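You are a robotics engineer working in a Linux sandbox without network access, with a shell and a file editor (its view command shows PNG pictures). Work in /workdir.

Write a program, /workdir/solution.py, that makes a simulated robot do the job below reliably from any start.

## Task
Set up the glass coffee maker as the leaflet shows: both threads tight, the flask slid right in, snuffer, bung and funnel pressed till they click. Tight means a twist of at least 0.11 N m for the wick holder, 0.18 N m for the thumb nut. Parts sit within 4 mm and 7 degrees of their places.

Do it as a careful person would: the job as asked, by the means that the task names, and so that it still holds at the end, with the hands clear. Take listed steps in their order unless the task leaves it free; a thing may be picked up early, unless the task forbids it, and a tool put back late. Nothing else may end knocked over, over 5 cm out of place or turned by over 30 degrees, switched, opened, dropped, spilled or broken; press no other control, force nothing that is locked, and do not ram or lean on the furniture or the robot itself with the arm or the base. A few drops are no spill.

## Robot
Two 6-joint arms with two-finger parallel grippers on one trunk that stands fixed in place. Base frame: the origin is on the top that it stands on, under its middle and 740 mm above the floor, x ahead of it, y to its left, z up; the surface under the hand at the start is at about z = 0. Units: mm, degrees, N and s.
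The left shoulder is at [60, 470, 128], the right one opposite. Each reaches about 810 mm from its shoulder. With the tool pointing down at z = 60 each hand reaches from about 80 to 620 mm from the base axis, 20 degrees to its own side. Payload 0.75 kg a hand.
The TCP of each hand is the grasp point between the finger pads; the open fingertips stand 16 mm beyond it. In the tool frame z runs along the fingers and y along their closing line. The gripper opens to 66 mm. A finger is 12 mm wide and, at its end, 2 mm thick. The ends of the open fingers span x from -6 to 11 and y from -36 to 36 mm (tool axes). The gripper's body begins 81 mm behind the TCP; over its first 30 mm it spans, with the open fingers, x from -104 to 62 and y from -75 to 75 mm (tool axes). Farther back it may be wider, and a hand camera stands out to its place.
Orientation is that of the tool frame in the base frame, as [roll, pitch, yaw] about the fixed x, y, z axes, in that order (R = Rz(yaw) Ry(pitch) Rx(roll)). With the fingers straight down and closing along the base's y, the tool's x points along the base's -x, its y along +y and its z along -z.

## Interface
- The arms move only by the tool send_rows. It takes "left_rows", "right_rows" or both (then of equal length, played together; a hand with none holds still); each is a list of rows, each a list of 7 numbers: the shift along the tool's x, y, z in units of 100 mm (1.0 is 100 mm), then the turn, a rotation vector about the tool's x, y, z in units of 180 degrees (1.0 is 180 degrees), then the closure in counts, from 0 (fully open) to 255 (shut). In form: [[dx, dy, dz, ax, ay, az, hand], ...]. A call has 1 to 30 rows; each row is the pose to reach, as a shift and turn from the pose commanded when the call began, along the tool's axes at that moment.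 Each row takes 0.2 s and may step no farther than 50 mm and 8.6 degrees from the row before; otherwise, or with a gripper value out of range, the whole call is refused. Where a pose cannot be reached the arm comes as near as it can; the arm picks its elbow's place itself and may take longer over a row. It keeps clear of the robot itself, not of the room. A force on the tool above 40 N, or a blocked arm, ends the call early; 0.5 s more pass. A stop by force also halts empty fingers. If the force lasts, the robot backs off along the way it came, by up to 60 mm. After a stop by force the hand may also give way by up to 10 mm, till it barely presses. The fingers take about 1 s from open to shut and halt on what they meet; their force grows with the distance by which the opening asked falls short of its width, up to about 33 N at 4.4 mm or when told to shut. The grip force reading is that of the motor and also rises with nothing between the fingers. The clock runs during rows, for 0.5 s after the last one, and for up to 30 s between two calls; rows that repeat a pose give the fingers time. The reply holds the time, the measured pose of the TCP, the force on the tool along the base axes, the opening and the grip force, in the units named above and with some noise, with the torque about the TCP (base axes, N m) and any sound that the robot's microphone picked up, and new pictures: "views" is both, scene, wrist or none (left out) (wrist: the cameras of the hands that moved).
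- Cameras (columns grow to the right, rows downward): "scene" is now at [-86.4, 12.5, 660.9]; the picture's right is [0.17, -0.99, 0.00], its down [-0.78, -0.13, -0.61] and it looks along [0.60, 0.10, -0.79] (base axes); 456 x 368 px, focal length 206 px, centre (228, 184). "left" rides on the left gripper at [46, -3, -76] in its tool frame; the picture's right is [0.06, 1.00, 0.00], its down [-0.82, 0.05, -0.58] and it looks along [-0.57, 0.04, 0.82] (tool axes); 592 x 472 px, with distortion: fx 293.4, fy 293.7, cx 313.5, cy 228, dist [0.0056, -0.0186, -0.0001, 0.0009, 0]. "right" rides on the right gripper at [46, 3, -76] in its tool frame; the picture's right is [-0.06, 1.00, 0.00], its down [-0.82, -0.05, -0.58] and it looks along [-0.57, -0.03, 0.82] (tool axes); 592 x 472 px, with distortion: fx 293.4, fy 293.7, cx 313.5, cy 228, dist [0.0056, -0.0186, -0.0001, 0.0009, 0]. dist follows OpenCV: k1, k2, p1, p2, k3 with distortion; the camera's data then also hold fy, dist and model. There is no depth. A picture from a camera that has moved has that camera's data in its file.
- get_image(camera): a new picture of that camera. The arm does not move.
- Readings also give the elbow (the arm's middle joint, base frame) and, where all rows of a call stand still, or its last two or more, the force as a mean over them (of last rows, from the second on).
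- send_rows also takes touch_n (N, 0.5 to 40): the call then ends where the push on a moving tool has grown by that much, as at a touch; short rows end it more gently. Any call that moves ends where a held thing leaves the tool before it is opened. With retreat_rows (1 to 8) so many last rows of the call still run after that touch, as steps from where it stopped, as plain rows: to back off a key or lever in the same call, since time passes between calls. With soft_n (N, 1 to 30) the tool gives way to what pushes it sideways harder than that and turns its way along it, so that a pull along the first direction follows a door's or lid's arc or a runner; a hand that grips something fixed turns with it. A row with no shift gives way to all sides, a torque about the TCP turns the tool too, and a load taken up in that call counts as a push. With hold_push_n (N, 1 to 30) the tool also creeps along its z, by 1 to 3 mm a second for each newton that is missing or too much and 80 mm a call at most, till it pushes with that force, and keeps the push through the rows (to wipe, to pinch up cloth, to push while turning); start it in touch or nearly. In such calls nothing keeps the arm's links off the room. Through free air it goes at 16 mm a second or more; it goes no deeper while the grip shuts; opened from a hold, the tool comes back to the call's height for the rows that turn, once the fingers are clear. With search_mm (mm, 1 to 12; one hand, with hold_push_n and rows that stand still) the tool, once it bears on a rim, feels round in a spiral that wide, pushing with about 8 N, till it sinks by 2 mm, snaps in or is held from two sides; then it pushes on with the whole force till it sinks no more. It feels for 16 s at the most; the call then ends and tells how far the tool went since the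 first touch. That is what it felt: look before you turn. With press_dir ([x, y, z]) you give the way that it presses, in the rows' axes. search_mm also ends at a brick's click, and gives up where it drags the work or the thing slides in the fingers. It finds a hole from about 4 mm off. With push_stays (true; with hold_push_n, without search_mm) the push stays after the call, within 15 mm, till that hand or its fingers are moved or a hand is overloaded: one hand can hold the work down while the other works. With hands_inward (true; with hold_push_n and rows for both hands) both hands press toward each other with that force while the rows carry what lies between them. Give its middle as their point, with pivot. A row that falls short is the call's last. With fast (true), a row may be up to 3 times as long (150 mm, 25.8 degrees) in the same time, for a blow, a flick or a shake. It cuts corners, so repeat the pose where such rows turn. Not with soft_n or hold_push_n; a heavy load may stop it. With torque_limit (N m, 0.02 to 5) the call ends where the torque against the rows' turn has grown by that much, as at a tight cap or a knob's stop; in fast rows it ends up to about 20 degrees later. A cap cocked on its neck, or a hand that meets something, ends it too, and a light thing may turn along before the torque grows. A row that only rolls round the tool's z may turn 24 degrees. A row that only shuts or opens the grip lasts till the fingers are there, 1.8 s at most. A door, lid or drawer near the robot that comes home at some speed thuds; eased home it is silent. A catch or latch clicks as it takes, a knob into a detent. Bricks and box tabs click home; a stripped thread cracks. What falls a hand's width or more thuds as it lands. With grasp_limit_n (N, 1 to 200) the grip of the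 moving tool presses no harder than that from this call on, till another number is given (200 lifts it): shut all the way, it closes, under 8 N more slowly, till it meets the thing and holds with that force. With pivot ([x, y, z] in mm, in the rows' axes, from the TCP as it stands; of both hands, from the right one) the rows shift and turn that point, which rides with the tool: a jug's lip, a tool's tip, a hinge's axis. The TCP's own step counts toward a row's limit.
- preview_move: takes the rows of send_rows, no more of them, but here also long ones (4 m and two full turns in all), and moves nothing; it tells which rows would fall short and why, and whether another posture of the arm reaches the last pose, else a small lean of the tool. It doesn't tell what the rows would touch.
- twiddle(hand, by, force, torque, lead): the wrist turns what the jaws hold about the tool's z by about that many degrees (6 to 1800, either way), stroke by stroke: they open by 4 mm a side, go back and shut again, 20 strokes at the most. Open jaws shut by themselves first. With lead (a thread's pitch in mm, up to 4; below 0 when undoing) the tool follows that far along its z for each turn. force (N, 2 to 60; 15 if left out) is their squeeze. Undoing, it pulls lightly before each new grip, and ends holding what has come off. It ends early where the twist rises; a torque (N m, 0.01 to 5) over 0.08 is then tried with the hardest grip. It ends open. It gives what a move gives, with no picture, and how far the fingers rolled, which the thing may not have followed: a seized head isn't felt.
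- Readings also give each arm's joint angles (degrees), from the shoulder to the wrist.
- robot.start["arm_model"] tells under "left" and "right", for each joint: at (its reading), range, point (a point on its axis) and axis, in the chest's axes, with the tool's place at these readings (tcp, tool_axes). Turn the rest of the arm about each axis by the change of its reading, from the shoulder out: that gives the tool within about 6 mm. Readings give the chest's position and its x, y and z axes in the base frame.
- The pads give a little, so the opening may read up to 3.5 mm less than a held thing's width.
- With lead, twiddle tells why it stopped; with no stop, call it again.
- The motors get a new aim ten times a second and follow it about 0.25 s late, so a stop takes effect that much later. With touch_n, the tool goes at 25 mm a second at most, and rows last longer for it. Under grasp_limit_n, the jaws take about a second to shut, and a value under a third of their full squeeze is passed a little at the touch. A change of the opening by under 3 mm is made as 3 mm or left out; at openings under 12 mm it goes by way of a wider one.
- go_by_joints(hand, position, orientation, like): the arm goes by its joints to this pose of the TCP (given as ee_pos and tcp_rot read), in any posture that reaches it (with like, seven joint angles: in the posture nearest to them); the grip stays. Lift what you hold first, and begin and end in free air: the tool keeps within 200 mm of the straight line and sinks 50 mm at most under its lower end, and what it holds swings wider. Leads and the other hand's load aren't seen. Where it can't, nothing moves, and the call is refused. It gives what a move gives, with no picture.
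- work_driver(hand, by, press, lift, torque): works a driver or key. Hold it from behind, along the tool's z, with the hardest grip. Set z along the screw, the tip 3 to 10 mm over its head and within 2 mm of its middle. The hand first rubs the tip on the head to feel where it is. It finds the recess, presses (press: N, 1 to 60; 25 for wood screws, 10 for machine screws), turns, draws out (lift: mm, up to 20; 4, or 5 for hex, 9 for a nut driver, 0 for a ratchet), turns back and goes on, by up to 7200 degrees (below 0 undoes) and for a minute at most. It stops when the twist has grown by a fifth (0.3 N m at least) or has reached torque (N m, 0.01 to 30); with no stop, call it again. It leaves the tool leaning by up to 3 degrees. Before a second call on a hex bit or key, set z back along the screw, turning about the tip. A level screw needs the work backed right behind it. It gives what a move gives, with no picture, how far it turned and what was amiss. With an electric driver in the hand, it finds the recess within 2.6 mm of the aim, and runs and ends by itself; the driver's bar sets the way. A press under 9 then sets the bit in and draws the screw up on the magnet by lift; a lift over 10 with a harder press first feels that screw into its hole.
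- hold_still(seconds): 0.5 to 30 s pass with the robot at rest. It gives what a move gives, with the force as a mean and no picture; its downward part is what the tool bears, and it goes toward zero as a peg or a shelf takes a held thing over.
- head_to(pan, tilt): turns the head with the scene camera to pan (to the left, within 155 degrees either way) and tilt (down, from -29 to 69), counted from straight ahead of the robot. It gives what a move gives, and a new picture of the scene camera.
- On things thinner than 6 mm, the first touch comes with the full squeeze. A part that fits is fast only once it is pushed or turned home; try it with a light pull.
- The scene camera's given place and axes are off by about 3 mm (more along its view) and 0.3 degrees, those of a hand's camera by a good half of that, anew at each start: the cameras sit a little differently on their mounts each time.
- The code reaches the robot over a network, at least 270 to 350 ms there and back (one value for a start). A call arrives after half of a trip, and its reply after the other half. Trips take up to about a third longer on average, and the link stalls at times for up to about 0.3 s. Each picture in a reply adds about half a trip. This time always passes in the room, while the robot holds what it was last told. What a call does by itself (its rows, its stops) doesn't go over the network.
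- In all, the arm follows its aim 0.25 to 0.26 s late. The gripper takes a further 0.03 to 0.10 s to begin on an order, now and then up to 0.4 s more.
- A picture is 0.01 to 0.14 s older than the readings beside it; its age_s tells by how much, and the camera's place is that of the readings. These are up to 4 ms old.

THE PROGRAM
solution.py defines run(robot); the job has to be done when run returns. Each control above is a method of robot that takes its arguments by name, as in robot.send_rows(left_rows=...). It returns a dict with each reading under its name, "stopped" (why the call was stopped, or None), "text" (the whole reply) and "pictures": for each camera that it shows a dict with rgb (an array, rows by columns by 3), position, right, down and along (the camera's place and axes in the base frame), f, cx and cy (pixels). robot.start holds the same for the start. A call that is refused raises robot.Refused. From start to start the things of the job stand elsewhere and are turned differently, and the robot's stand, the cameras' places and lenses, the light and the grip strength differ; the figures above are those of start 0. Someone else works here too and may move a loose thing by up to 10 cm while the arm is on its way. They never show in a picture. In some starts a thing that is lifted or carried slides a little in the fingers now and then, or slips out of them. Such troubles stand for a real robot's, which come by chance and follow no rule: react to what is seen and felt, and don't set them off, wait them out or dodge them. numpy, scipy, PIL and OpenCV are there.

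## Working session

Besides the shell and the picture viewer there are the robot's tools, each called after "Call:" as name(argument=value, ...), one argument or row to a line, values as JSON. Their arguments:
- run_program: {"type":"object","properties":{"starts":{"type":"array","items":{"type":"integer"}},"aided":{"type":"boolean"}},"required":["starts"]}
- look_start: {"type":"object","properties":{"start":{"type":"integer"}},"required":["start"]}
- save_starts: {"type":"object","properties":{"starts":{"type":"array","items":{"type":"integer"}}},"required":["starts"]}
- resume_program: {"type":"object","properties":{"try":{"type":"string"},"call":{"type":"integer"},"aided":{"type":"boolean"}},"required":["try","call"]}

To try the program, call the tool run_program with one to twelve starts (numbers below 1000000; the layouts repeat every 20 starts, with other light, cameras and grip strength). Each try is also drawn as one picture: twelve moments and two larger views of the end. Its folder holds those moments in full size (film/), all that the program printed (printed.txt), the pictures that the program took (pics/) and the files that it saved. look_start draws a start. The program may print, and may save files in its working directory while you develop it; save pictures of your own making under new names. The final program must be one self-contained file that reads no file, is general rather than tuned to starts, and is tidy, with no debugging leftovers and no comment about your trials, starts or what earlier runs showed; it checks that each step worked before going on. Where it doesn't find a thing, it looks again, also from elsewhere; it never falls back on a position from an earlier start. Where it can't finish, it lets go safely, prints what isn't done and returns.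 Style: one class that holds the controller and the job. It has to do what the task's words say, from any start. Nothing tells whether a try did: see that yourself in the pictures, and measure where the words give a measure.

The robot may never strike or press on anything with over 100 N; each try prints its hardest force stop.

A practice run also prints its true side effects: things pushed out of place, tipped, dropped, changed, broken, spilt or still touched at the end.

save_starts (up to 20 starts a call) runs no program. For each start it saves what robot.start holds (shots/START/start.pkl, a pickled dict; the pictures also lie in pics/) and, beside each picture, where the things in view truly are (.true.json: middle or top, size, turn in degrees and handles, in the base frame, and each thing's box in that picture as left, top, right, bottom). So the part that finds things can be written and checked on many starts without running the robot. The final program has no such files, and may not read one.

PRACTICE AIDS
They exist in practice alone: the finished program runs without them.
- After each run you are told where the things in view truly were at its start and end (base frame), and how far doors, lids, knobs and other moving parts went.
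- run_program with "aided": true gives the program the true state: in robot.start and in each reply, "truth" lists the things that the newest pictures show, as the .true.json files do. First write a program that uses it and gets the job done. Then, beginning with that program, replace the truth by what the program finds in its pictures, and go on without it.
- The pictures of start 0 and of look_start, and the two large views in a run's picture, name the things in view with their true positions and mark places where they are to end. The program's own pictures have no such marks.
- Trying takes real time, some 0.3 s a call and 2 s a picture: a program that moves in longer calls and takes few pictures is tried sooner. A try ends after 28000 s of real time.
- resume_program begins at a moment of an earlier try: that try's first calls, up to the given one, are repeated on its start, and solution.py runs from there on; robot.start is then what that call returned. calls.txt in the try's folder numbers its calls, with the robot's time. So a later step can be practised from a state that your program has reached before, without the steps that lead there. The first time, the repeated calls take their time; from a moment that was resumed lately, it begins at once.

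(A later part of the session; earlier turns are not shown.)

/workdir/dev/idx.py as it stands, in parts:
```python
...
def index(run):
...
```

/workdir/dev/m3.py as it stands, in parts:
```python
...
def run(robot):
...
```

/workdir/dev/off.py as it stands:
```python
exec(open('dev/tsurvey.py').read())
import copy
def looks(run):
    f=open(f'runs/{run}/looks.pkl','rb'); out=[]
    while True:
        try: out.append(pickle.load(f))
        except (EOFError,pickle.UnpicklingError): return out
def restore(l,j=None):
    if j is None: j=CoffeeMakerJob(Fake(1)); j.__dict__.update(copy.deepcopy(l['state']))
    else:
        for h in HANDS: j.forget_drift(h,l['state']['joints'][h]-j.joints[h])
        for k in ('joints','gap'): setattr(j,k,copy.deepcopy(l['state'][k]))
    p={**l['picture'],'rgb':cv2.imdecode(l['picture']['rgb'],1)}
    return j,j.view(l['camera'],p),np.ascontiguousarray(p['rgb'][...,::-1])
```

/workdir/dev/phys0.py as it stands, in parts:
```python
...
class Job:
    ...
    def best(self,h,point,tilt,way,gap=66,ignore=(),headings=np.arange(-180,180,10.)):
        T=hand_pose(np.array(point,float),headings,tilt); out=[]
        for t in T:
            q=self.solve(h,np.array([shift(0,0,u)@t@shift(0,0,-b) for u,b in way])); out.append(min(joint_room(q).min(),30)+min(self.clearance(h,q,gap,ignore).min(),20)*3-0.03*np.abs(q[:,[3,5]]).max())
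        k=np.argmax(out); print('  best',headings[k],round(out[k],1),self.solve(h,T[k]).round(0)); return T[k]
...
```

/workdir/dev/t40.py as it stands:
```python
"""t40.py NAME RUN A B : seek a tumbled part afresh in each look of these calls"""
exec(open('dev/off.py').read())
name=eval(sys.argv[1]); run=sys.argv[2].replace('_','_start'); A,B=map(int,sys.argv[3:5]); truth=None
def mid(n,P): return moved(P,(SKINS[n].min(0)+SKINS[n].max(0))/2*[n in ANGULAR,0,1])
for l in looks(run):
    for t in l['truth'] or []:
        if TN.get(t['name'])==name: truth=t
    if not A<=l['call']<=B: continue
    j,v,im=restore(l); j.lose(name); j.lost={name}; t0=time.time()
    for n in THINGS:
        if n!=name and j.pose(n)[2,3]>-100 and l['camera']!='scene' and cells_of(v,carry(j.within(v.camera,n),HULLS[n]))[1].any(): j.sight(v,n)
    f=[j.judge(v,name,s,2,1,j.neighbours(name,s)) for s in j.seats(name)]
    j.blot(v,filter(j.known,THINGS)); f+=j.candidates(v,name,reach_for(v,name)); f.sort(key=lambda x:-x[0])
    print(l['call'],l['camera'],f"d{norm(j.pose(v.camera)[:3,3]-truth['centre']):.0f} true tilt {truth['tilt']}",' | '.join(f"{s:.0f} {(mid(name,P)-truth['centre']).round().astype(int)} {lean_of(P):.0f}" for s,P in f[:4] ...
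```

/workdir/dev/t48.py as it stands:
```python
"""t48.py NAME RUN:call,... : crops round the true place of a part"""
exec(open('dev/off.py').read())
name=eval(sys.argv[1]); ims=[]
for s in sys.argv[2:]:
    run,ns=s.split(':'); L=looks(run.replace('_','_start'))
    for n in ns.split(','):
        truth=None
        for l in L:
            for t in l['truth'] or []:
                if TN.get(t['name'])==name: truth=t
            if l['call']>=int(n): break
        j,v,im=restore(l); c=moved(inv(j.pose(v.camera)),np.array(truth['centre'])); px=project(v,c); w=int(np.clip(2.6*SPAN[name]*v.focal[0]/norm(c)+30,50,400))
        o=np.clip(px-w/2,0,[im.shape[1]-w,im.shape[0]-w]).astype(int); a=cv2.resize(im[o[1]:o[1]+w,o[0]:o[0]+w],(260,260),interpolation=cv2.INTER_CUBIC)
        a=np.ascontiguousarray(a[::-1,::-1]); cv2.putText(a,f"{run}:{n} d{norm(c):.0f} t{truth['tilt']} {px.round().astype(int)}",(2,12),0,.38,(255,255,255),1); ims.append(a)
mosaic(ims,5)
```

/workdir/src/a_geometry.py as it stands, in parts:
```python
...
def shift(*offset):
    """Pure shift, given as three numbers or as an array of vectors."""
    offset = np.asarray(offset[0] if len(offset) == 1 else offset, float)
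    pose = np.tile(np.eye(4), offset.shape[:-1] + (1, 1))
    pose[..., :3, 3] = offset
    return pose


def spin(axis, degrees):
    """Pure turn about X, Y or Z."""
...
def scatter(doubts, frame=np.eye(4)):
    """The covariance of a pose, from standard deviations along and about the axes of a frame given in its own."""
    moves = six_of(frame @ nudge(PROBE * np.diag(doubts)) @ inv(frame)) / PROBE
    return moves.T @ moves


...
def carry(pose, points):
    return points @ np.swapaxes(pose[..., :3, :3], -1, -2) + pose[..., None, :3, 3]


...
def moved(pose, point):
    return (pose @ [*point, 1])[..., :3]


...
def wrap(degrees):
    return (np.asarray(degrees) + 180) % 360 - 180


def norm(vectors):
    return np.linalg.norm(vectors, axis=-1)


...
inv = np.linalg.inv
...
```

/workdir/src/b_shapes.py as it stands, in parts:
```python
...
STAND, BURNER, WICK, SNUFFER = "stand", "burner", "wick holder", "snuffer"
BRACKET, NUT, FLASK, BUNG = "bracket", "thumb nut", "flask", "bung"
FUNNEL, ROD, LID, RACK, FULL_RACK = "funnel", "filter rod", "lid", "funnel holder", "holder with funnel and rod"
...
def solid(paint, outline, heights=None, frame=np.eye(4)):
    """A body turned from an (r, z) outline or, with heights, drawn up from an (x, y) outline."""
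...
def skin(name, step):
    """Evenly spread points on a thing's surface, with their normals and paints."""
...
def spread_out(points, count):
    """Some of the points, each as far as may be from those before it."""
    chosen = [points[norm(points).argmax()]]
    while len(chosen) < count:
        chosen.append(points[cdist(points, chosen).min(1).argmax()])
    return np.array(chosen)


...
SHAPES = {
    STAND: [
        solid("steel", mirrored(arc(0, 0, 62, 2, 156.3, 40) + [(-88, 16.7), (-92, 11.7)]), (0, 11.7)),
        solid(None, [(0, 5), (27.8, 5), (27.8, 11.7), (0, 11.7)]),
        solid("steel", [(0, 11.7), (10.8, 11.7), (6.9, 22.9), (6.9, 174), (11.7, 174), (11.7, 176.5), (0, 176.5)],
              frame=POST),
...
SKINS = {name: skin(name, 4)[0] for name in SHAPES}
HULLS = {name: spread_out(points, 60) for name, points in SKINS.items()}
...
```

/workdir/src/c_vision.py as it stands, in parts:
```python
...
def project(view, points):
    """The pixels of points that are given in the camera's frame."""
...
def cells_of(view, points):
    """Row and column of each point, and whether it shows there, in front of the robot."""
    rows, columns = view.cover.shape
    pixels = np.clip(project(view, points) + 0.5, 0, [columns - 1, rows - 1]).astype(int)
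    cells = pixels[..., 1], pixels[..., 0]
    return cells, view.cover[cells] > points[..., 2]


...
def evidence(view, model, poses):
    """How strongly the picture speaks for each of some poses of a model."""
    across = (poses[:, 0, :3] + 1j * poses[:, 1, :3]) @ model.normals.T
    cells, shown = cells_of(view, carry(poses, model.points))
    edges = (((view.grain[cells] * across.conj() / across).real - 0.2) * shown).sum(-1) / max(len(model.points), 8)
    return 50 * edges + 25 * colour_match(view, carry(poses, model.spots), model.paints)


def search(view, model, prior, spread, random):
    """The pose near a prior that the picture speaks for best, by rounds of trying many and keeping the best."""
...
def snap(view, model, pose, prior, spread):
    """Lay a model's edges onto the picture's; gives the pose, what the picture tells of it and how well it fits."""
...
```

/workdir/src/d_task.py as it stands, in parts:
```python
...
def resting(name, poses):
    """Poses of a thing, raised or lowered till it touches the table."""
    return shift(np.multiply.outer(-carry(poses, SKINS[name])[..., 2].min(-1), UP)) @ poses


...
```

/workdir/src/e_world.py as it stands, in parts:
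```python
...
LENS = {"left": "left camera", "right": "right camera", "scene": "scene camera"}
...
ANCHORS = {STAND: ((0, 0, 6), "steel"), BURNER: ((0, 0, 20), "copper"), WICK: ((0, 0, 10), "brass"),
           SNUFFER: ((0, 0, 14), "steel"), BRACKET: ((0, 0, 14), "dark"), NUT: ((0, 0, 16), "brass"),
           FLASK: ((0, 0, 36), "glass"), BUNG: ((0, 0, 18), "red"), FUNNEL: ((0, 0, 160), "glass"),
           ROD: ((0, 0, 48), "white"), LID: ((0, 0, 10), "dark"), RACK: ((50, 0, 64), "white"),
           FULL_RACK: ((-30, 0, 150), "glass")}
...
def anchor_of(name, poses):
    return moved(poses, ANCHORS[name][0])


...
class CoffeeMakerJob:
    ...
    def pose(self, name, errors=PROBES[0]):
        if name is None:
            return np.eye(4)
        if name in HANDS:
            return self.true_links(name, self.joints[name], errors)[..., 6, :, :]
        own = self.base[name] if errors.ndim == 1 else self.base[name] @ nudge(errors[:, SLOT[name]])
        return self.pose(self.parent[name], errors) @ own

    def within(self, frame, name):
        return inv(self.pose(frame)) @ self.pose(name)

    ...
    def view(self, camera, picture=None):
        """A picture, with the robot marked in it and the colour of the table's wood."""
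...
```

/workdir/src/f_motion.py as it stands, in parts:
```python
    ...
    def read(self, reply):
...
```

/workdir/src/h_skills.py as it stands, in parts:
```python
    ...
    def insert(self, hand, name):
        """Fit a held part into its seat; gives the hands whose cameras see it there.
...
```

View /workdir/pics/a.png

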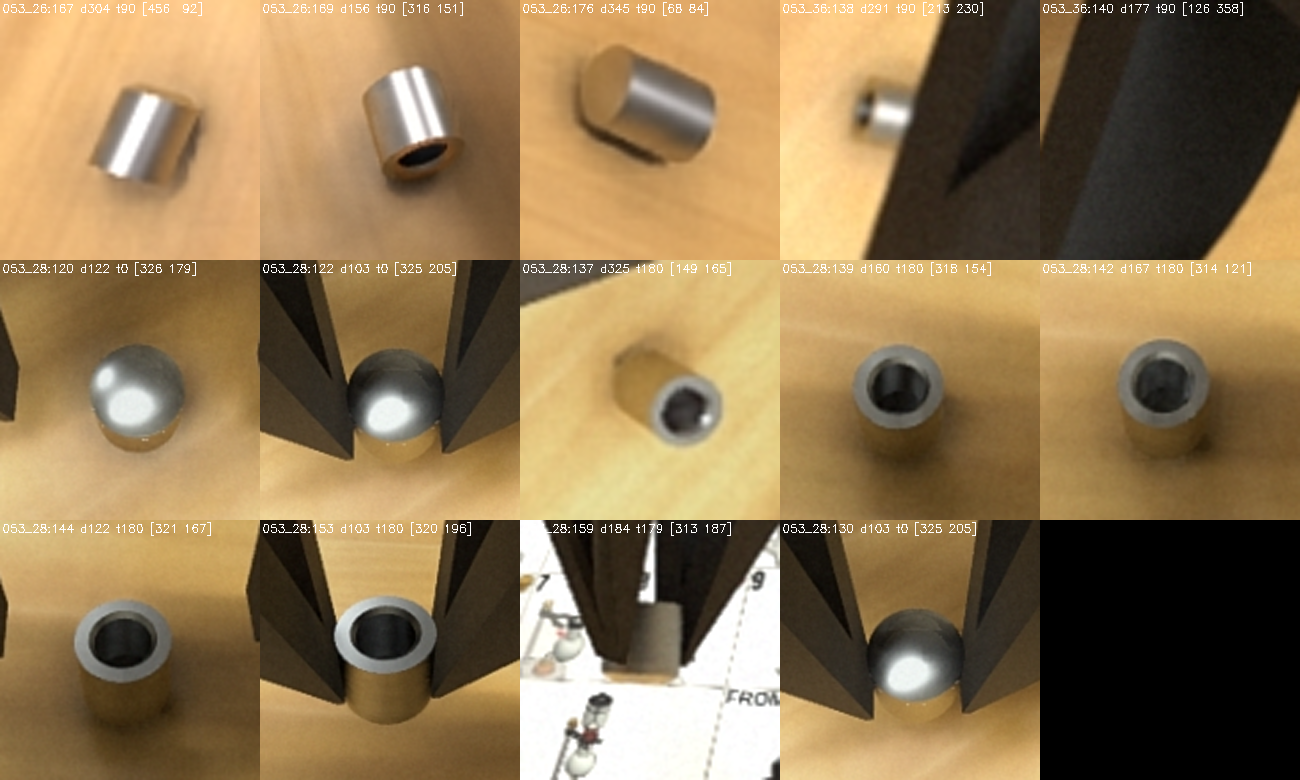

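```bash
cd /workdir && sed -n 13,180p src/b_shapes.py; cat dev/tsurvey.py | head -20
```

```text
def solid(paint, outline, heights=None, frame=np.eye(4)):
    """A body turned from an (r, z) outline or, with heights, drawn up from an (x, y) outline."""
    outline = np.array(outline, float)
    drawn = outline.copy()
    if heights is None:
        drawn[drawn[:, 0] == 0, 0] = -FIELD_RIM
    corner = drawn.min(0) - FIELD_RIM
    size = np.ceil((drawn.max(0) + FIELD_RIM - corner) * FIELD_SCALE).astype(int)
    inside = np.zeros(size[::-1], np.uint8)
    cv2.fillPoly(inside, [np.round((drawn - corner) * FIELD_SCALE).astype(np.int32)], 1)
    field = cv2.distanceTransform(1 - inside, cv2.DIST_L2, 5) - cv2.distanceTransform(inside, cv2.DIST_L2, 5)
    return SimpleNamespace(paint=paint, outline=outline, heights=heights, frame=frame, unframe=inv(frame),
                           corner=corner, field=field.T / FIELD_SCALE)


def box(paint, xs, ys, zs):
    return solid(paint, [(xs[0], ys[0]), (xs[1], ys[0]), (xs[1], ys[1]), (xs[0], ys[1])], zs)


def placed(solids, pose):
    return [SimpleNamespace(**{**vars(body), "frame": pose @ body.frame, "unframe": body.unframe @ inv(pose)})
            for body in solids]


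def arc(x, y, radius, start, end, count):
    angles = np.radians(np.linspace(start, end, count))
    return list(zip(x + radius * np.cos(angles), y + radius * np.sin(angles)))


def mirrored(half):
    return half + [(x, -y) for x, y in half[::-1]]


def distance_to(solids, points):
    """Signed distance from points to a shape; a solid painted None is a hole in those before it."""
    distance = np.full(points.shape[:-1], np.inf)
    for body in solids:
        local = points @ body.unframe[:3, :3].T + body.unframe[:3, 3]
        flat = local[..., :2] if body.heights else np.stack([norm(local[..., :2]), local[..., 2]], -1)
        cell = (flat - body.corner) * FIELD_SCALE
        nearest = np.clip(cell, 0, np.array(body.field.shape) - 1)
        index = np.rint(nearest).astype(int)
        gap = body.field[index[..., 0], index[..., 1]] + norm(cell - nearest) / FIELD_SCALE
        if body.heights:
            beyond = np.maximum(body.heights[0] - local[..., 2], local[..., 2] - body.heights[1])
            gap = np.hypot(np.maximum(gap, 0), np.maximum(beyond, 0)) + np.minimum(np.maximum(gap, beyond), 0)
        distance = np.minimum(distance, gap) if body.paint else np.maximum(distance, -gap)
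    return distance


def rim_points(outline, step):
    """Points along a closed outline, with the outward normals."""
    sides = np.roll(outline, -1, 0) - outline
    ends = np.cumsum(norm(sides))
    along = np.arange(step / 2, ends[-1], step)
    side = np.searchsorted(ends, along)
    forward = unit(sides[side])
    return outline[side] + sides[side] + (along - ends[side])[:, None] * forward, forward[:, ::-1] * [1, -1]


@cache
def skin(name, step):
    """Evenly spread points on a thing's surface, with their normals and paints."""
    points, normals, paints = [], [], []
    for body in filter(lambda body: body.paint, SHAPES[name]):
        rim, outward = rim_points(body.outline, step)
        if body.heights:
            low, high = body.heights
            levels = np.linspace(low, high, 2 * int((high - low) / step + 1) + 1)[1::2]
            rows = [(*at, z, *out, 0) for at, out in zip(rim, outward) for z in levels]
            stride = max(1, round(step * FIELD_SCALE))
            grid = np.argwhere(body.field[::stride, ::stride] < -0.5) * stride / FIELD_SCALE + body.corner
            rows += [(*at, z, 0, 0, out) for at in grid for z, out in ((low, -1), (high, 1))]
        else:
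            rows = [(r * c, r * s, z, nr * c, nr * s, nz) for (r, z), (nr, nz) in zip(rim, outward) if r > 0.1
                    for c, s in arc(0, 0, 1, z * 40, z * 40 + 360, int(6.3 * r / step) + 3)[1:]]
        rows = np.array(rows).reshape(-1, 6)
        points.append(carry(body.frame, rows[:, :3]))
        normals.append(rows[:, 3:] @ body.frame[:3, :3].T)
        paints += [body.paint] * len(rows)
    return np.vstack(points), np.vstack(normals), np.array(paints)


def spread_out(points, count):
    """Some of the points, each as far as may be from those before it."""
    chosen = [points[norm(points).argmax()]]
    while len(chosen) < count:
        chosen.append(points[cdist(points, chosen).min(1).argmax()])
    return np.array(chosen)


def contour(solids, eye, step):
    """Points on a shape's edges and silhouettes, each with the normal of the plane through its edge and the eye."""
    points, tangents = [], []
    for body in solids:
        viewpoint = moved(body.unframe, eye)
        sides = unit(np.roll(body.outline, -1, 0) - body.outline)
        sharp = (sides * np.roll(sides, 1, 0)).sum(1) < 0.88
        rim, outward = rim_points(body.outline, step)
        if body.heights:
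            facing = ((viewpoint[:2] - body.outline) * sides[:, ::-1]) @ [1, -1] > 0
            rows = [(*at, z, -out[1], out[0], 0) for at, out in zip(rim, outward) for z in body.heights]
            rows += [(*at, z, 0, 0, 1) for at in body.outline[sharp | (facing != np.roll(facing, 1))]
                     for z in np.arange(body.heights[0] + step / 2, body.heights[1], step)]
        else:
            rows = [(r * c, r * s, z, -s, c, 0) for r, z in body.outline[sharp] if r > 1
                    for c, s in arc(0, 0, 1, 0, 360, int(6.3 * r / step) + 5)[1:]]
            bearing, distance = np.arctan2(viewpoint[1], viewpoint[0]), norm(viewpoint[:2])
            for (r, z), (nr, nz) in zip(rim, outward):
                reach = r * nr - nz * (viewpoint[2] - z)
                if r > 0.5 and abs(reach) < abs(nr) * distance:
                    rows += [(r * np.cos(angle), r * np.sin(angle), z, -nz * np.cos(angle), -nz * np.sin(angle), nr)
                             for angle in bearing + np.arccos(reach / nr / distance) * np.array([-1, 1])]
        rows = np.array(rows).reshape(-1, 6)
        points.append(carry(body.frame, rows[:, :3]))
        tangents.append(rows[:, 3:] @ body.frame[:3, :3].T)
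    points = np.vstack(points)
    return points, unit(np.cross(np.vstack(tangents), points - eye))


SHAPES = {
    STAND: [
        solid("steel", mirrored(arc(0, 0, 62, 2, 156.3, 40) + [(-88, 16.7), (-92, 11.7)]), (0, 11.7)),
        solid(None, [(0, 5), (27.8, 5), (27.8, 11.7), (0, 11.7)]),
        solid("steel", [(0, 11.7), (10.8, 11.7), (6.9, 22.9), (6.9, 174), (11.7, 174), (11.7, 176.5), (0, 176.5)],
              frame=POST),
        box("steel", (-76.6, -67.4), (-4.6, 4.6), (176.5, 193.9)),
        solid("steel", [(0, 193.9), (2.4, 193.9), (2.4, 207), (0, 207)], frame=POST)],
    BURNER: [solid("copper", [(0, 0), (25.8, 0), (25.8, 22), (22.5, 24.7), (17, 26), (10.9, 26), (10.9, 36),
                              (7.85, 36), (7.85, 26), (0, 26)])],
    WICK: [
        solid("brass", [(0, 10), (11.6, 10), (11.6, 0), (15.3, 0), (15.3, 14.8), (4.6, 14.8), (4.6, 21.6), (0, 21.6)]),
        solid("white", [(0, 21.6), (3.3, 21.6), (3.3, 27), (0, 27)])],
    SNUFFER: [solid("steel", [(0, 0), (9, 0), (9, 15.3), (5, 17.4), (0, 18)])],
    NUT: [solid("brass", [(0, 12), (3, 12), (3, 0), (9, 0), (9, 13.3), (13.9, 13.3), (13.9, 22.7), (0, 23)])],
    BUNG: [solid("red", [(7, 0), (14.8, 0), (14.8, 13.9), (20.7, 13.9), (20.7, 23.8), (8.7, 23.8), (7, 21.8)])],
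    FLASK: [
        solid("glass", [(0, 0)] + arc(0, 35.6, 40, -62, 62, 14) + [(18.3, 110.2), (0, 110.2)]),
        solid("dark", [(18.6, 110.2), (25.9, 110.2), (25.9, 125), (18.6, 125)])],
    LID: [solid("dark", [(0, 0), (30.7, 0), (30.7, 5.5), (37, 5.5), (37, 8.5), (5.2, 12.2), (5.2, 25.5)]
                + arc(7.5, 28.5, 3, -90, 0, 5) + arc(6.5, 29.4, 4, 0, 90, 6) + [(0, 33.4)])],
    BRACKET: [
        solid("dark", mirrored([(12.4, 8.6), (9.4, 11.6), (-9.6, 11.6), (-12.6, 8.6)]), (0, 20)),
        box(None, (-4.8, 4.8), (-4.8, 4.8), (0, 20)),
        solid("dark", mirrored(arc(72.2, 0, 19.9, 175, 90, 10) + [(95.4, 19.9), (103.4, 23.9), (103.4, 28)]
                               + arc(72.2, 0, 28, 90, 161.5, 10) + [(12.4, 8.9)]), (0, 10))],
    FUNNEL: [
        solid("glass", [(4.3, 0), (6.8, 0), (6.8, 112), (14, 112), (14, 127), (19.5, 128), (24.5, 131), (28.8, 136),
                        (32.2, 143), (34.3, 150), (35, 159), (35, 217.5), (32.8, 217.5), (32.8, 159), (30, 144),
                        (23, 133), (4.3, 130)]),
        solid("white", [(35.1, 201.5), (35.4, 201.5), (35.4, 204.5), (35.1, 204.5)])],
    ROD: [solid("white", [(0, 0), (3, 0), (3, 43), (17, 43), (17, 45), (10.5, 53), (3, 53), (3, 100.6), (6.5, 102.6),
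                          (6.5, 117), (0, 117)])],
    RACK: [
        box("wood", (-75, 75), (-40, 40), (0, 11.5)), box("wood", (-58, -4), (-23.5, 23), (119, 130)),
        box("wood", (-58, -4), (-23.5, 23), (40, 50)), box("wood", (-58, -4), (23, 33.6), (11.5, 130)),
        box("wood", (30.5, 69.5), (-22, 17), (11.5, 60))],
}
IN_RACK = {FUNNEL: shift(-30, 0, 18), ROD: shift(50, 0, 16)}
ANGULAR = (STAND, BRACKET, RACK, FULL_RACK)
SHAPES[FULL_RACK] = SHAPES[RACK] + [body for name, seat in IN_RACK.items() for body in placed(SHAPES[name], seat)]
TRUNK = [solid("dark", [(0, 0), (45, 0), (45, 90), (0, 90)]),
         solid("dark", [(0, 0), (32, 0), (32, 700), (0, 700)], frame=spin(Y, -8))]
ARM_BASE = [solid("dark", [(0, 0), (116, 0), (110, 60), (108, 150), (60, 185), (0, 185)])]
SKINS = {name: skin(name, 4)[0] for name in SHAPES}
HULLS = {name: spread_out(points, 60) for name, points in SKINS.items()}
GIRTH = {name: norm(points[:, :2]).max() for name, points in SKINS.items()}
BULK = {name: norm(points).max() for name, points in SKINS.items()}
import sys,pickle,time,json,glob; sys.path.insert(0,'dev')
src=''.join(open(f'src/{f}.py').read() for f in sorted(f[4:-3] for f in glob.glob('src/[a-y]_*.py')))
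exec(src); exec(open('dev/truth.py').read())
from show import mosaic
class Fake:
    Refused=KeyError
    def __init__(s,k): s.start=pickle.load(open(f'shots/{k}/start.pkl','rb'))
def draw(j,v,im,k,names=None,col=(0,255,0),off=(0,0)):
    for n in names or [n for n in SHAPES if n in j.parent]:
        T=j.within(v.camera,n); m=j.model(v,n,T,count=900)
        for u in project(v,carry(T,m.points)): cv2.circle(im,tuple(((u+.5-off)*k).astype(int)),1,col,-1)
```

```bash
cd /workdir && cat > dev/t49.py <<'E'
"""snuffer shapes: scores of each lean near the true place"""
exec(open('dev/off.py').read())
C={}
def get(run,n):
    L=C.setdefault(run,looks(run.replace('_','_start'))); truth=None
    for l in L:
        for t in l['truth'] or []:
            if TN.get(t['name'])==SNUFFER: truth=t
        if l['call']>=n: return l,truth
cases=[('053_26',167),('053_26',169),('053_26',176),('053_28',137),('053_28',139),('053_28',142),('053_28',144),('053_28',120),('053_28',122)]
for r in ('053_21','053_22','053_23','053_25','053_31','053_36'):
    L=looks(r.replace('_','_start')); C[r]=L
    c=[l['call'] for l in L if l['camera']!='scene' and l['state']['parent'][SNUFFER] is None and 90<norm(restore(l)[0].within(LENS[l['camera']],SNUFFER)[:3,3])<330 and l['call']<200 and any(TN.get(t['name'])==SNUFFER for t in l['truth'])]
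    cases+=[(r,x) for x in c[-3:-1]]
shapes={'old':SHAPES[SNUFFER],
 'flat':[solid("steel",[(5.7,0),(9,0),(9,18),(0,18),(0,14),(5.7,14)]),solid("dark",[(0,2.5),(5.2,2.5),(5.2,14),(0,14)])],
 'cham':[solid("steel",[(6,0),(9,0),(9,17),(8,18),(0,18),(0,14),(6,14)]),solid("dark",[(0,1),(5.5,1),(5.5,14),(0,14)])],
 'plug':[solid("steel",[(6,0),(9,0),(9,17.5),(0,18),(0,1),(6,1)]),solid("dark",[(0,0),(6,0),(6,1),(0,1)])]}
views=[]
for r,n in cases:
    l,t=get(r,n); j,v,im=restore(l); views.append((r,n,j,v,t))
rows={c:[] for c in cases}
for key,shape in shapes.items():
    SHAPES[SNUFFER]=shape; skin.cache_clear(); SKINS[SNUFFER]=skin(SNUFFER,4)[0]; HULLS[SNUFFER]=spread_out(SKINS[SNUFFER],60)
    for r,n,j,v,t in views:
        out=[]
        for lean in (0,90,180):
            rest=resting(SNUFFER,spin(Y,lean)); best=[]
            for yaw in (range(0,360,15) if lean==90 else [0]):
                P=spin(Z,yaw)@rest; P=shift((t['centre']-moved(P,(0,0,9)))*[1,1,0])@P
                model=j.model(v,SNUFFER,inv(j.pose(v.camera))@P,(),200); prior=inv(j.pose(v.camera))@P
                sp=scatter([3,3,1,0,0,6*(lean==90)],inv(P)@shift(anchor_of(SNUFFER,P)))
                f=snap(v,model,search(v,model,prior,sp,j.random),prior,sp); best.append((evidence(v,model,f.pose[None])[0]*f.fit,f.fit,yaw))
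            b=max(best); opp=max([x for x in best if abs(wrap(x[2]-b[2]))>120],default=None)
            out.append(f"{b[0]:2.0f}/{100*b[1]:.0f}"+(f"({opp[0]:.0f})" if opp else ''))
        rows[r,n].append(' '.join(out))
print(list(shapes))
for (r,n,j,v,t) in views: print(r[4:],n,f"t{t['tilt']:3d} d{norm(j.pose(v.camera)[:3,3]-t['centre']):.0f}",' | '.join(rows[r,n]))
E
python3 dev/t49.py
```

```text
numpy/_core/fromnumeric.py:3860: RuntimeWarning: Mean of empty slice.
  return _methods._mean(a, axis=axis, dtype=dtype,
numpy/_core/_methods.py:136: RuntimeWarning: invalid value encountered in divide
  ret = um.true_divide(
Traceback (most recent call last):
  File "/workdir/dev/t49.py", line 33, in <module>
    f=snap(v,model,search(v,model,prior,sp,j.random),prior,sp); best.append((evidence(v,model,f.pose[None])[0]*f.fit,f.fit,yaw))
  File "<string>", line 563, in snap
  File "<string>", line 547, in find_edges
  File "<string>", line 547, in <genexpr>
cv2.error: OpenCV(4.12.0) /io/opencv/modules/imgproc/src/imgwarp.cpp:1703: error: (-215:Assertion failed) !_map1.empty() in function 'remap'
```

```bash
cd /workdir && python3 - <<'E'
s=open('dev/t49.py').read()
s=s.replace("views.append((r,n,j,v,t))","views+=[(r,n,j,v,t)]*bool(cells_of(v,moved(inv(j.pose(v.camera)),np.array(t['centre'])))[1])")
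open('dev/t49.py','w').write(s)
E
python3 dev/t49.py 2>&1 | tail -30
```

```text
['old', 'flat', 'cham', 'plug']
26 167 t 90 d304 13/45 17/55(15) 13/52 | 12/50 17/62(16)  5/36 | 12/44 17/61(15)  4/34 | 13/45 17/66(16)  5/40
26 169 t 90 d156  9/36 15/62(15)  8/34 |  9/37 14/53(13)  4/32 |  6/31 16/55(14)  4/35 |  9/37 14/49(14)  3/29
26 176 t 90 d345  9/41 18/82(18)  9/39 |  8/38 11/59(7)  4/31 | 10/44 12/60(8)  4/32 |  8/37 14/63(6)  4/32
28 137 t180 d325 25/82 17/68(16) 24/84 | 25/80 14/60(9) 22/74 | 24/74 14/68(13) 24/77 | 25/81 16/63(4) 24/72
28 139 t180 d160 15/63  7/44(6) 14/67 | 20/74  7/42(5) 18/58 | 14/53  6/41(5) 23/66 | 19/72  7/41(5) 21/61
28 142 t180 d167 19/70  8/43(7) 18/74 | 18/68  8/45(6) 16/52 | 15/57  7/45(5) 23/67 | 19/72 10/51(5) 21/61
28 144 t180 d122 19/69  7/44(7) 18/72 | 17/67  8/49(4) 15/51 | 13/54  8/52(7) 21/62 | 17/68 10/57(7) 20/54
28 120 t  0 d122 32/72  9/38(8) 32/72 | 29/67  9/34(8) 13/47 | 23/55  9/33(7) 15/49 | 30/69 10/34(9) 10/41
28 122 t  0 d103 10/45  7/34(6) 11/43 |  9/38  8/46(6)  9/35 |  8/24  7/40(7)  8/34 | 10/41  7/46(6) 13/43
21 121 t  0 d171 31/72  9/38(8) 32/73 | 31/71  9/40(9) 12/49 | 24/58 10/38(8) 11/48 | 31/72 12/47(11) 11/46
22 98 t  0 d170 28/65 11/49(11) 26/62 | 25/60 10/45(8)  9/38 | 20/50 12/48(10)  8/35 | 25/60 13/52(10) 13/48
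23 154 t  0 d169 22/64  9/41(8) 24/66 | 23/65 10/42(10) 10/45 | 18/53  9/38(8) 10/48 | 24/66 10/44(9)  9/35
25 98 t  0 d182 16/78 11/67(10) 17/82 | 14/73 10/67(6)  6/49 | 12/64  8/56(6)  4/42 | 13/71 11/61(8)  4/32
25 131 t  0 d167 31/67  9/35(9) 31/67 | 32/68  9/34(7) 14/49 | 25/55  9/36(8) 12/44 | 32/69 10/42(10) 11/42
31 163 t  0 d168 32/72  9/38(8) 30/69 | 29/68  9/38(8) 12/40 | 23/55  9/36(8) 11/40 | 30/70 11/41(10) 10/39
36 121 t  0 d121 20/54 10/45(9) 21/57 | 19/52  8/38(8) 11/46 | 16/48  9/39(8)  8/38 | 20/54 10/43(8)  8/35
```

```bash
cd /workdir && python3 - <<'E'
s=open('dev/t49.py').read()
a=s.index("shapes={"); b=s.index("views=[]")
s=s[:a]+'''O=[(9,0),(9,15.3),(5,17.4),(0,18),(0,14)]
shapes={'a':[solid("steel",[(6,14),(6,0)]+O),solid("dark",[(0,1),(5.5,1),(5.5,14),(0,14)])],
 'b':[solid("steel",[(6.3,14),(6.3,0)]+O),solid("dark",[(0,1.2),(5.4,1.2),(5.4,14),(0,14)])],
 'c':[solid("steel",[(6.5,14),(6.5,0)]+O),solid("dark",[(5.4,14),(5.4,1),(6.5,1),(6.5,14)])],
 'd':[solid("steel",[(5.6,14),(5.6,0)]+O),solid("dark",[(0,0),(5.6,0),(5.6,14),(0,14)])]}
'''+s[b:]
s=s.replace("for r in ('053_21','053_22','053_23','053_25','053_31','053_36')","for r in ('053_21','053_36')")
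open('dev/t49.py','w').write(s)
E
python3 dev/t49.py 2>&1 | tail -30
```

```text
['a', 'b', 'c', 'd']
26 167 t 90 d304 13/45 16/55(12)  3/43 | 12/44 15/50(13)  4/37 | 12/44 16/54(12)  5/42 | 12/43 15/52(12)  3/33
26 169 t 90 d156 10/36 18/61(16)  5/38 |  9/36 19/65(17)  4/37 |  9/35 16/62(16)  3/29 |  9/35 16/62(15)  4/36
26 176 t 90 d345  9/37 19/81(9)  3/31 |  9/40 19/81(8)  4/33 | 10/42 19/80(6)  5/32 |  9/42 17/81(8)  4/28
28 137 t180 d325 25/82 17/69(8) 22/79 | 25/81 17/67(8) 23/76 | 24/81 17/67(4) 23/67 | 25/81 16/68(8) 23/78
28 139 t180 d160 15/63  7/43(5) 19/63 | 15/63  7/45(7) 20/69 | 15/63  7/43(6) 20/62 | 16/63  7/44(6) 15/49
28 142 t180 d167 19/70  8/41(4) 22/69 | 19/70  8/42(5) 22/72 | 18/69  8/45(4) 21/63 | 19/69  8/50(5) 18/58
28 144 t180 d122 19/69  7/47(5) 20/65 | 19/69  7/47(5) 24/75 | 19/68  8/51(4) 24/65 | 19/69  8/51(6) 16/54
28 120 t  0 d122 32/72  9/39(7) 12/49 | 32/71  9/39(7) 13/50 | 34/74  9/38(8)  7/28 | 32/72 10/35(8)  8/37
28 122 t  0 d103 10/43  7/34(6)  6/33 | 11/45  6/29(6)  5/31 | 11/43  6/35(6) 10/29 | 10/44  8/48(8)  6/40
21 121 t  0 d171 31/71  9/39(9)  8/34 | 31/72  9/38(9) 10/47 | 31/72  9/38(9)  7/34 | 31/72 10/41(10) 11/51
36 121 t  0 d121 20/54 10/45(10)  7/32 | 20/55 10/45(9)  9/42 | 21/57 10/44(10)  6/33 | 20/54 10/45(10) 10/41
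```

```bash
cd /workdir && python3 - <<'E'
import sys; sys.path.insert(0,'dev'); from ed import sub
sub('b_shapes','''    SNUFFER: [solid("steel", [(0, 0), (9, 0), (9, 15.3), (5, 17.4), (0, 18)])],
''','''    SNUFFER: [solid("steel", [(6.3, 14), (6.3, 0), (9, 0), (9, 15.3), (5, 17.4), (0, 18), (0, 14)]),
              solid("dark", [(0, 1.2), (5.4, 1.2), (5.4, 14), (0, 14)])],
''')
sub('d_task','SNUFFER: (0, 90),','SNUFFER: (0, 90, 180),')
sub('e_world','LEAST_FIT = {FLASK','LEAST_FIT = {SNUFFER: 0.5, FLASK')
sub('e_world','''        """Let the patches of a picture that known things explain count for nothing else, unless a part may lie on them."""
        for name in set(names).difference([STAND, RACK] if self.lost & self.tumbled else []):
            pose = self.within(view.camera, name)
            pixels = project(view, carry(pose, SKINS[name])).round().astype(int)
''','''        """Let what known things explain in a picture count for nothing else, but for feet that a part may lie on."""
        for name in list(names):
            pose, floor = self.within(view.camera, name), 13 * bool(name in (STAND, RACK) and self.lost & self.tumbled)
            pixels = project(view, carry(pose, SKINS[name][SKINS[name][:, 2] >= floor])).round().astype(int)
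''')
sub('h_skills','''                print(f"{action.__name__} ({subject}): {mishap}")
''','''                print(f"{action.__name__} ({subject}): {mishap}")
                if subject in self.tumbled and self.parent[subject] is None:
                    self.lost.add(subject)
''')
E
python3 dev/t40.py SNUFFER 053_26 165 192;  python3 dev/t40.py SNUFFER 053_36 136 142; python3 dev/t40.py SNUFFER 053_28 135 145; python3 dev/t40.py SNUFFER 053_28 669 690
```

```text
167 right d304 true tilt 90 15 [ 8 -1  0] 90 | 9 [-22 200   6] 37 | 7 [-21 200   8] 126 | 5 [-22 201  10] 22 2.8s
169 right d156 true tilt 90 16 [-57 193  10] 37 | 15 [-41 189  12] 29 | 14 [-34 236  10] 92 | 13 [-35 252  10] 87 4.7s
173 left d601 true tilt 90 6 [-200  491   11] 32 | 5 [-28 574   8] 96 | 2 [-200  492   10] 123 | 2 [-202  492   12] 61 3.0s
176 right d345 true tilt 90 14 [-39 256  10] 113 | 10 [-51 193   9] 17 | 0 [-86 260  50] 1 | 0 [ 4 -2  0] 0 3.5s
178 right d233 true tilt 90 19 [-26 208  11] 17 | 18 [-34 224   9] 86 | 13 [-26 206   9] 86 | 0 [-88 266  51] 0 4.5s
182 right d181 true tilt 90 7 [-89 261  50] 1 | 0 [-62 292  10] 5 | 0 [-38 285   9] 4 | 0 [-64 203  10] 7 5.0s
185 scene d791 true tilt 90 -1 [-87 271  51] 0 0.3s
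188 right d350 true tilt 90 15 [-38 269  10] 114 | 14 [-110  309   10] 118 | 13 [-53 192   9] 25 | 8 [-31 206  -2] 10 3.1s
190 right d225 true tilt 90 22 [-42 194  11] 26 | 21 [-32 223   9] 81 | 0 [-88 266  51] 0 | 0 [-31 223  10] 7 4.4s
138 right d291 true tilt 90 16 [-27 206   9] 81 | 15 [-24 193   9] 73 | 14 [-55 110  10] 25 | 11 [-55 111   9] 26 3.4s
140 right d177 true tilt 90 20 [-56 111  12] 18 | 12 [-45 149   9] 70 | 10 [-67 109  22] 9 | 0 [-83 189  51] 1 4.8s
137 right d326 true tilt 180 25 [-6  0  0] 0 | 22 [-5  0 -1] 180 | 17 [ 28 122   9] 56 | 15 [ 56 172  13] 58 3.2s
139 right d160 true tilt 180 19 [-4  0  0] 180 | 16 [-3  0  1] 0 | 10 [-14 114   9] 122 | 6 [-12 116   9] 34 3.9s
142 right d167 true tilt 180 21 [-4  0  0] 180 | 17 [-11 115  10] 58 | 0 [ -1 185  51] 0 | 0 [  0 101  10] 3 4.2s
144 right d122 true tilt 180 25 [-4  0  0] 180 | 20 [-4  0  2] 0 | 12 [-7 96 12] 55 | 10 [-5 95 12] 56 5.2s
669 left d298 true tilt 90 18 [ 46 -24  10] 143 | 18 [ 48 -32  10] 145 | -0 [ 83 -25  50] 0 | 0 [139 -32  10] 7 5.0s
673 right d235 true tilt 90 15 [ 41 -10  10] 116 | 15 [57 10 10] 116 | 12 [ 70 -88  10] 84 | 0 [ 86 -35  50] 1 4.3s
676 scene d661 true tilt 90 -0 [ 84 -29  50] 0 0.3s
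680 right d231 true tilt 90 14 [44 -6 10] 119 | 0 [ 92 -26  50] 2 | 0 [ 68 -59   9] 9 | 0 [ 65 -75  10] 8 5.2s
682 scene d661 true tilt 90 -0 [ 85 -30  51] 0 0.4s
685 left d202 true tilt 90 0 [ 84 -23  51] 0 | 0 [ 50 -48  10] 9 | 0 [72 21 10] 11 | 0 [  80 -104   10] 5 4.7s
687 scene d661 true tilt 90 -0 [ 84 -32  51] 0 0.4s
689 right d190 true tilt 90 14 [  79 -104   12] 43 | 0 [ 88 -34  52] 1 | 0 [ 41 -56   9] 2 | 0 [72 22  9] 2 5.2s
```

```bash
cd /workdir && python3 - <<'E'
import sys; sys.path.insert(0,'dev'); from ed import sub
sub('e_world','''        """Let what known things explain in a picture count for nothing else, but for feet that a part may lie on."""
        for name in list(names):
            pose, floor = self.within(view.camera, name), 13 * bool(name in (STAND, RACK) and self.lost & self.tumbled)
''','''        """Let what known things explain in a picture count for nothing else, save a foot that a part may show on."""
        for name in list(names):
            showing = [part for part in self.lost & self.tumbled if ANCHORS[part][1] != SHAPES[name][0].paint]
            pose, floor = self.within(view.camera, name), 13 * bool(showing and name in (STAND, RACK))
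''')
E
python3 dev/t40.py SNUFFER 053_26 165 192;  python3 dev/t40.py SNUFFER 053_36 136 142; python3 dev/t40.py SNUFFER 053_28 135 145; python3 dev/t40.py SNUFFER 053_28 669 690;  python3 dev/t48.py SNUFFER 053_28:669,673,680,685,689
```

```text
167 right d304 true tilt 90 15 [ 8 -1  0] 90 | 15 [ 8 -2  0] 90 | 10 [ 8 -1  0] 90 | 3 [-90 266  51] 0 3.2s
169 right d156 true tilt 90 17 [ 5 -3  1] 90 | 8 [ 87 281   2] 67 | 3 [-27 191   8] 74 | 3 [-43 179   2] 117 5.1s
173 left d601 true tilt 90 6 [-200  491   11] 32 | 5 [-28 574   8] 96 | 2 [-200  492   10] 123 | 2 [-202  492   12] 61 3.4s
176 right d345 true tilt 90 16 [5 1 0] 90 | 6 [2 1 0] 90 | 3 [ 56 296  14] 136 | 2 [-66 198   8] 127 3.4s
178 right d233 true tilt 90 10 [-25 205   9] 86 | 7 [-25 210   9] 94 | 7 [-42 195  26] 60 | 6 [-28 211  13] 61 5.5s
182 right d181 true tilt 90 7 [-162  250    1] 158 | 7 [-89 261  50] 1 | 6 [-41 445   1] 17 | 5 [-34 447   1] 19 4.5s
185 scene d791 true tilt 90 -1 [-87 271  51] 0 0.3s
188 right d350 true tilt 90 15 [6 0 0] 90 | 2 [-68 202   9] 116 | 2 [-56 193   9] 116 | 0 [-94 263  50] 0 3.0s
190 right d225 true tilt 90 8 [-41 195  19] 63 | 6 [-42 193   9] 7 | 5 [-24 205   9] 6 | 4 [-30 243   8] 65 4.4s
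138 right d291 true tilt 90 8 [8 2 0] 0 | 2 [-47 118   6] 118 | 0 [-79 191  51] 0 | 0 [146 -82   0] 0 2.6s
140 right d177 true tilt 90 5 [-51 110   9] 21 | 5 [-50 115  11] 54 | 1 [-44 222   9] 4 | 0 [-83 189  51] 1 4.6s
137 right d326 true tilt 180 25 [-6  0  0] 0 | 22 [-5  0 -1] 180 | 4 [12 99 21] 65 | 3 [-37 -64  13] 25 2.5s
139 right d160 true tilt 180 19 [-4  0  0] 180 | 15 [-3  0  0] 0 | 6 [-18 116   6] 58 | 4 [-14 107   6] 33 4.0s
142 right d167 true tilt 180 21 [-4  0  0] 180 | 18 [-3  0  0] 0 | 12 [-13 104   6] 59 | 6 [-8 91  7] 37 3.6s
144 right d122 true tilt 180 24 [-4  0  0] 180 | 20 [-4  0  2] 0 | 9 [-11  94   5] 51 | 6 [-10  93   5] 40 4.5s
669 left d298 true tilt 90 13 [-3 -1  0] 90 | 5 [3 3 1] 72 | 4 [ 24 -80   1] 138 | 4 [ 23 -70   0] 141 5.5s
673 right d235 true tilt 90 11 [-3 -1  0] 90 | 3 [ 75 -96  12] 60 | 0 [ 86 -35  50] 1 | 0 [-4 -2  0] 0 5.4s
676 scene d661 true tilt 90 -0 [ 84 -29  50] 0 0.5s
680 right d231 true tilt 90 11 [ 1 -2  2] 33 | 10 [ 1 -2  2] 33 | 10 [-4 -1  0] 90 | 5 [-14   3   0] 90 5.6s
682 scene d661 true tilt 90 -0 [ 85 -30  51] 0 0.5s
685 left d202 true tilt 90 2 [127 161  -3] 60 | 0 [ 84 -23  51] 0 | 0 [118 160  -7] 0 | 0 [ 96 141  -8] 0 4.8s
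687 scene d661 true tilt 90 -0 [ 84 -32  51] 0 0.4s
689 right d190 true tilt 90 1 [133 137  -3] 56 | 1 [117 133  -7] 38 | 0 [ 88 -34  52] 1 | 0 [129 140  -6] 0 4.2s
```

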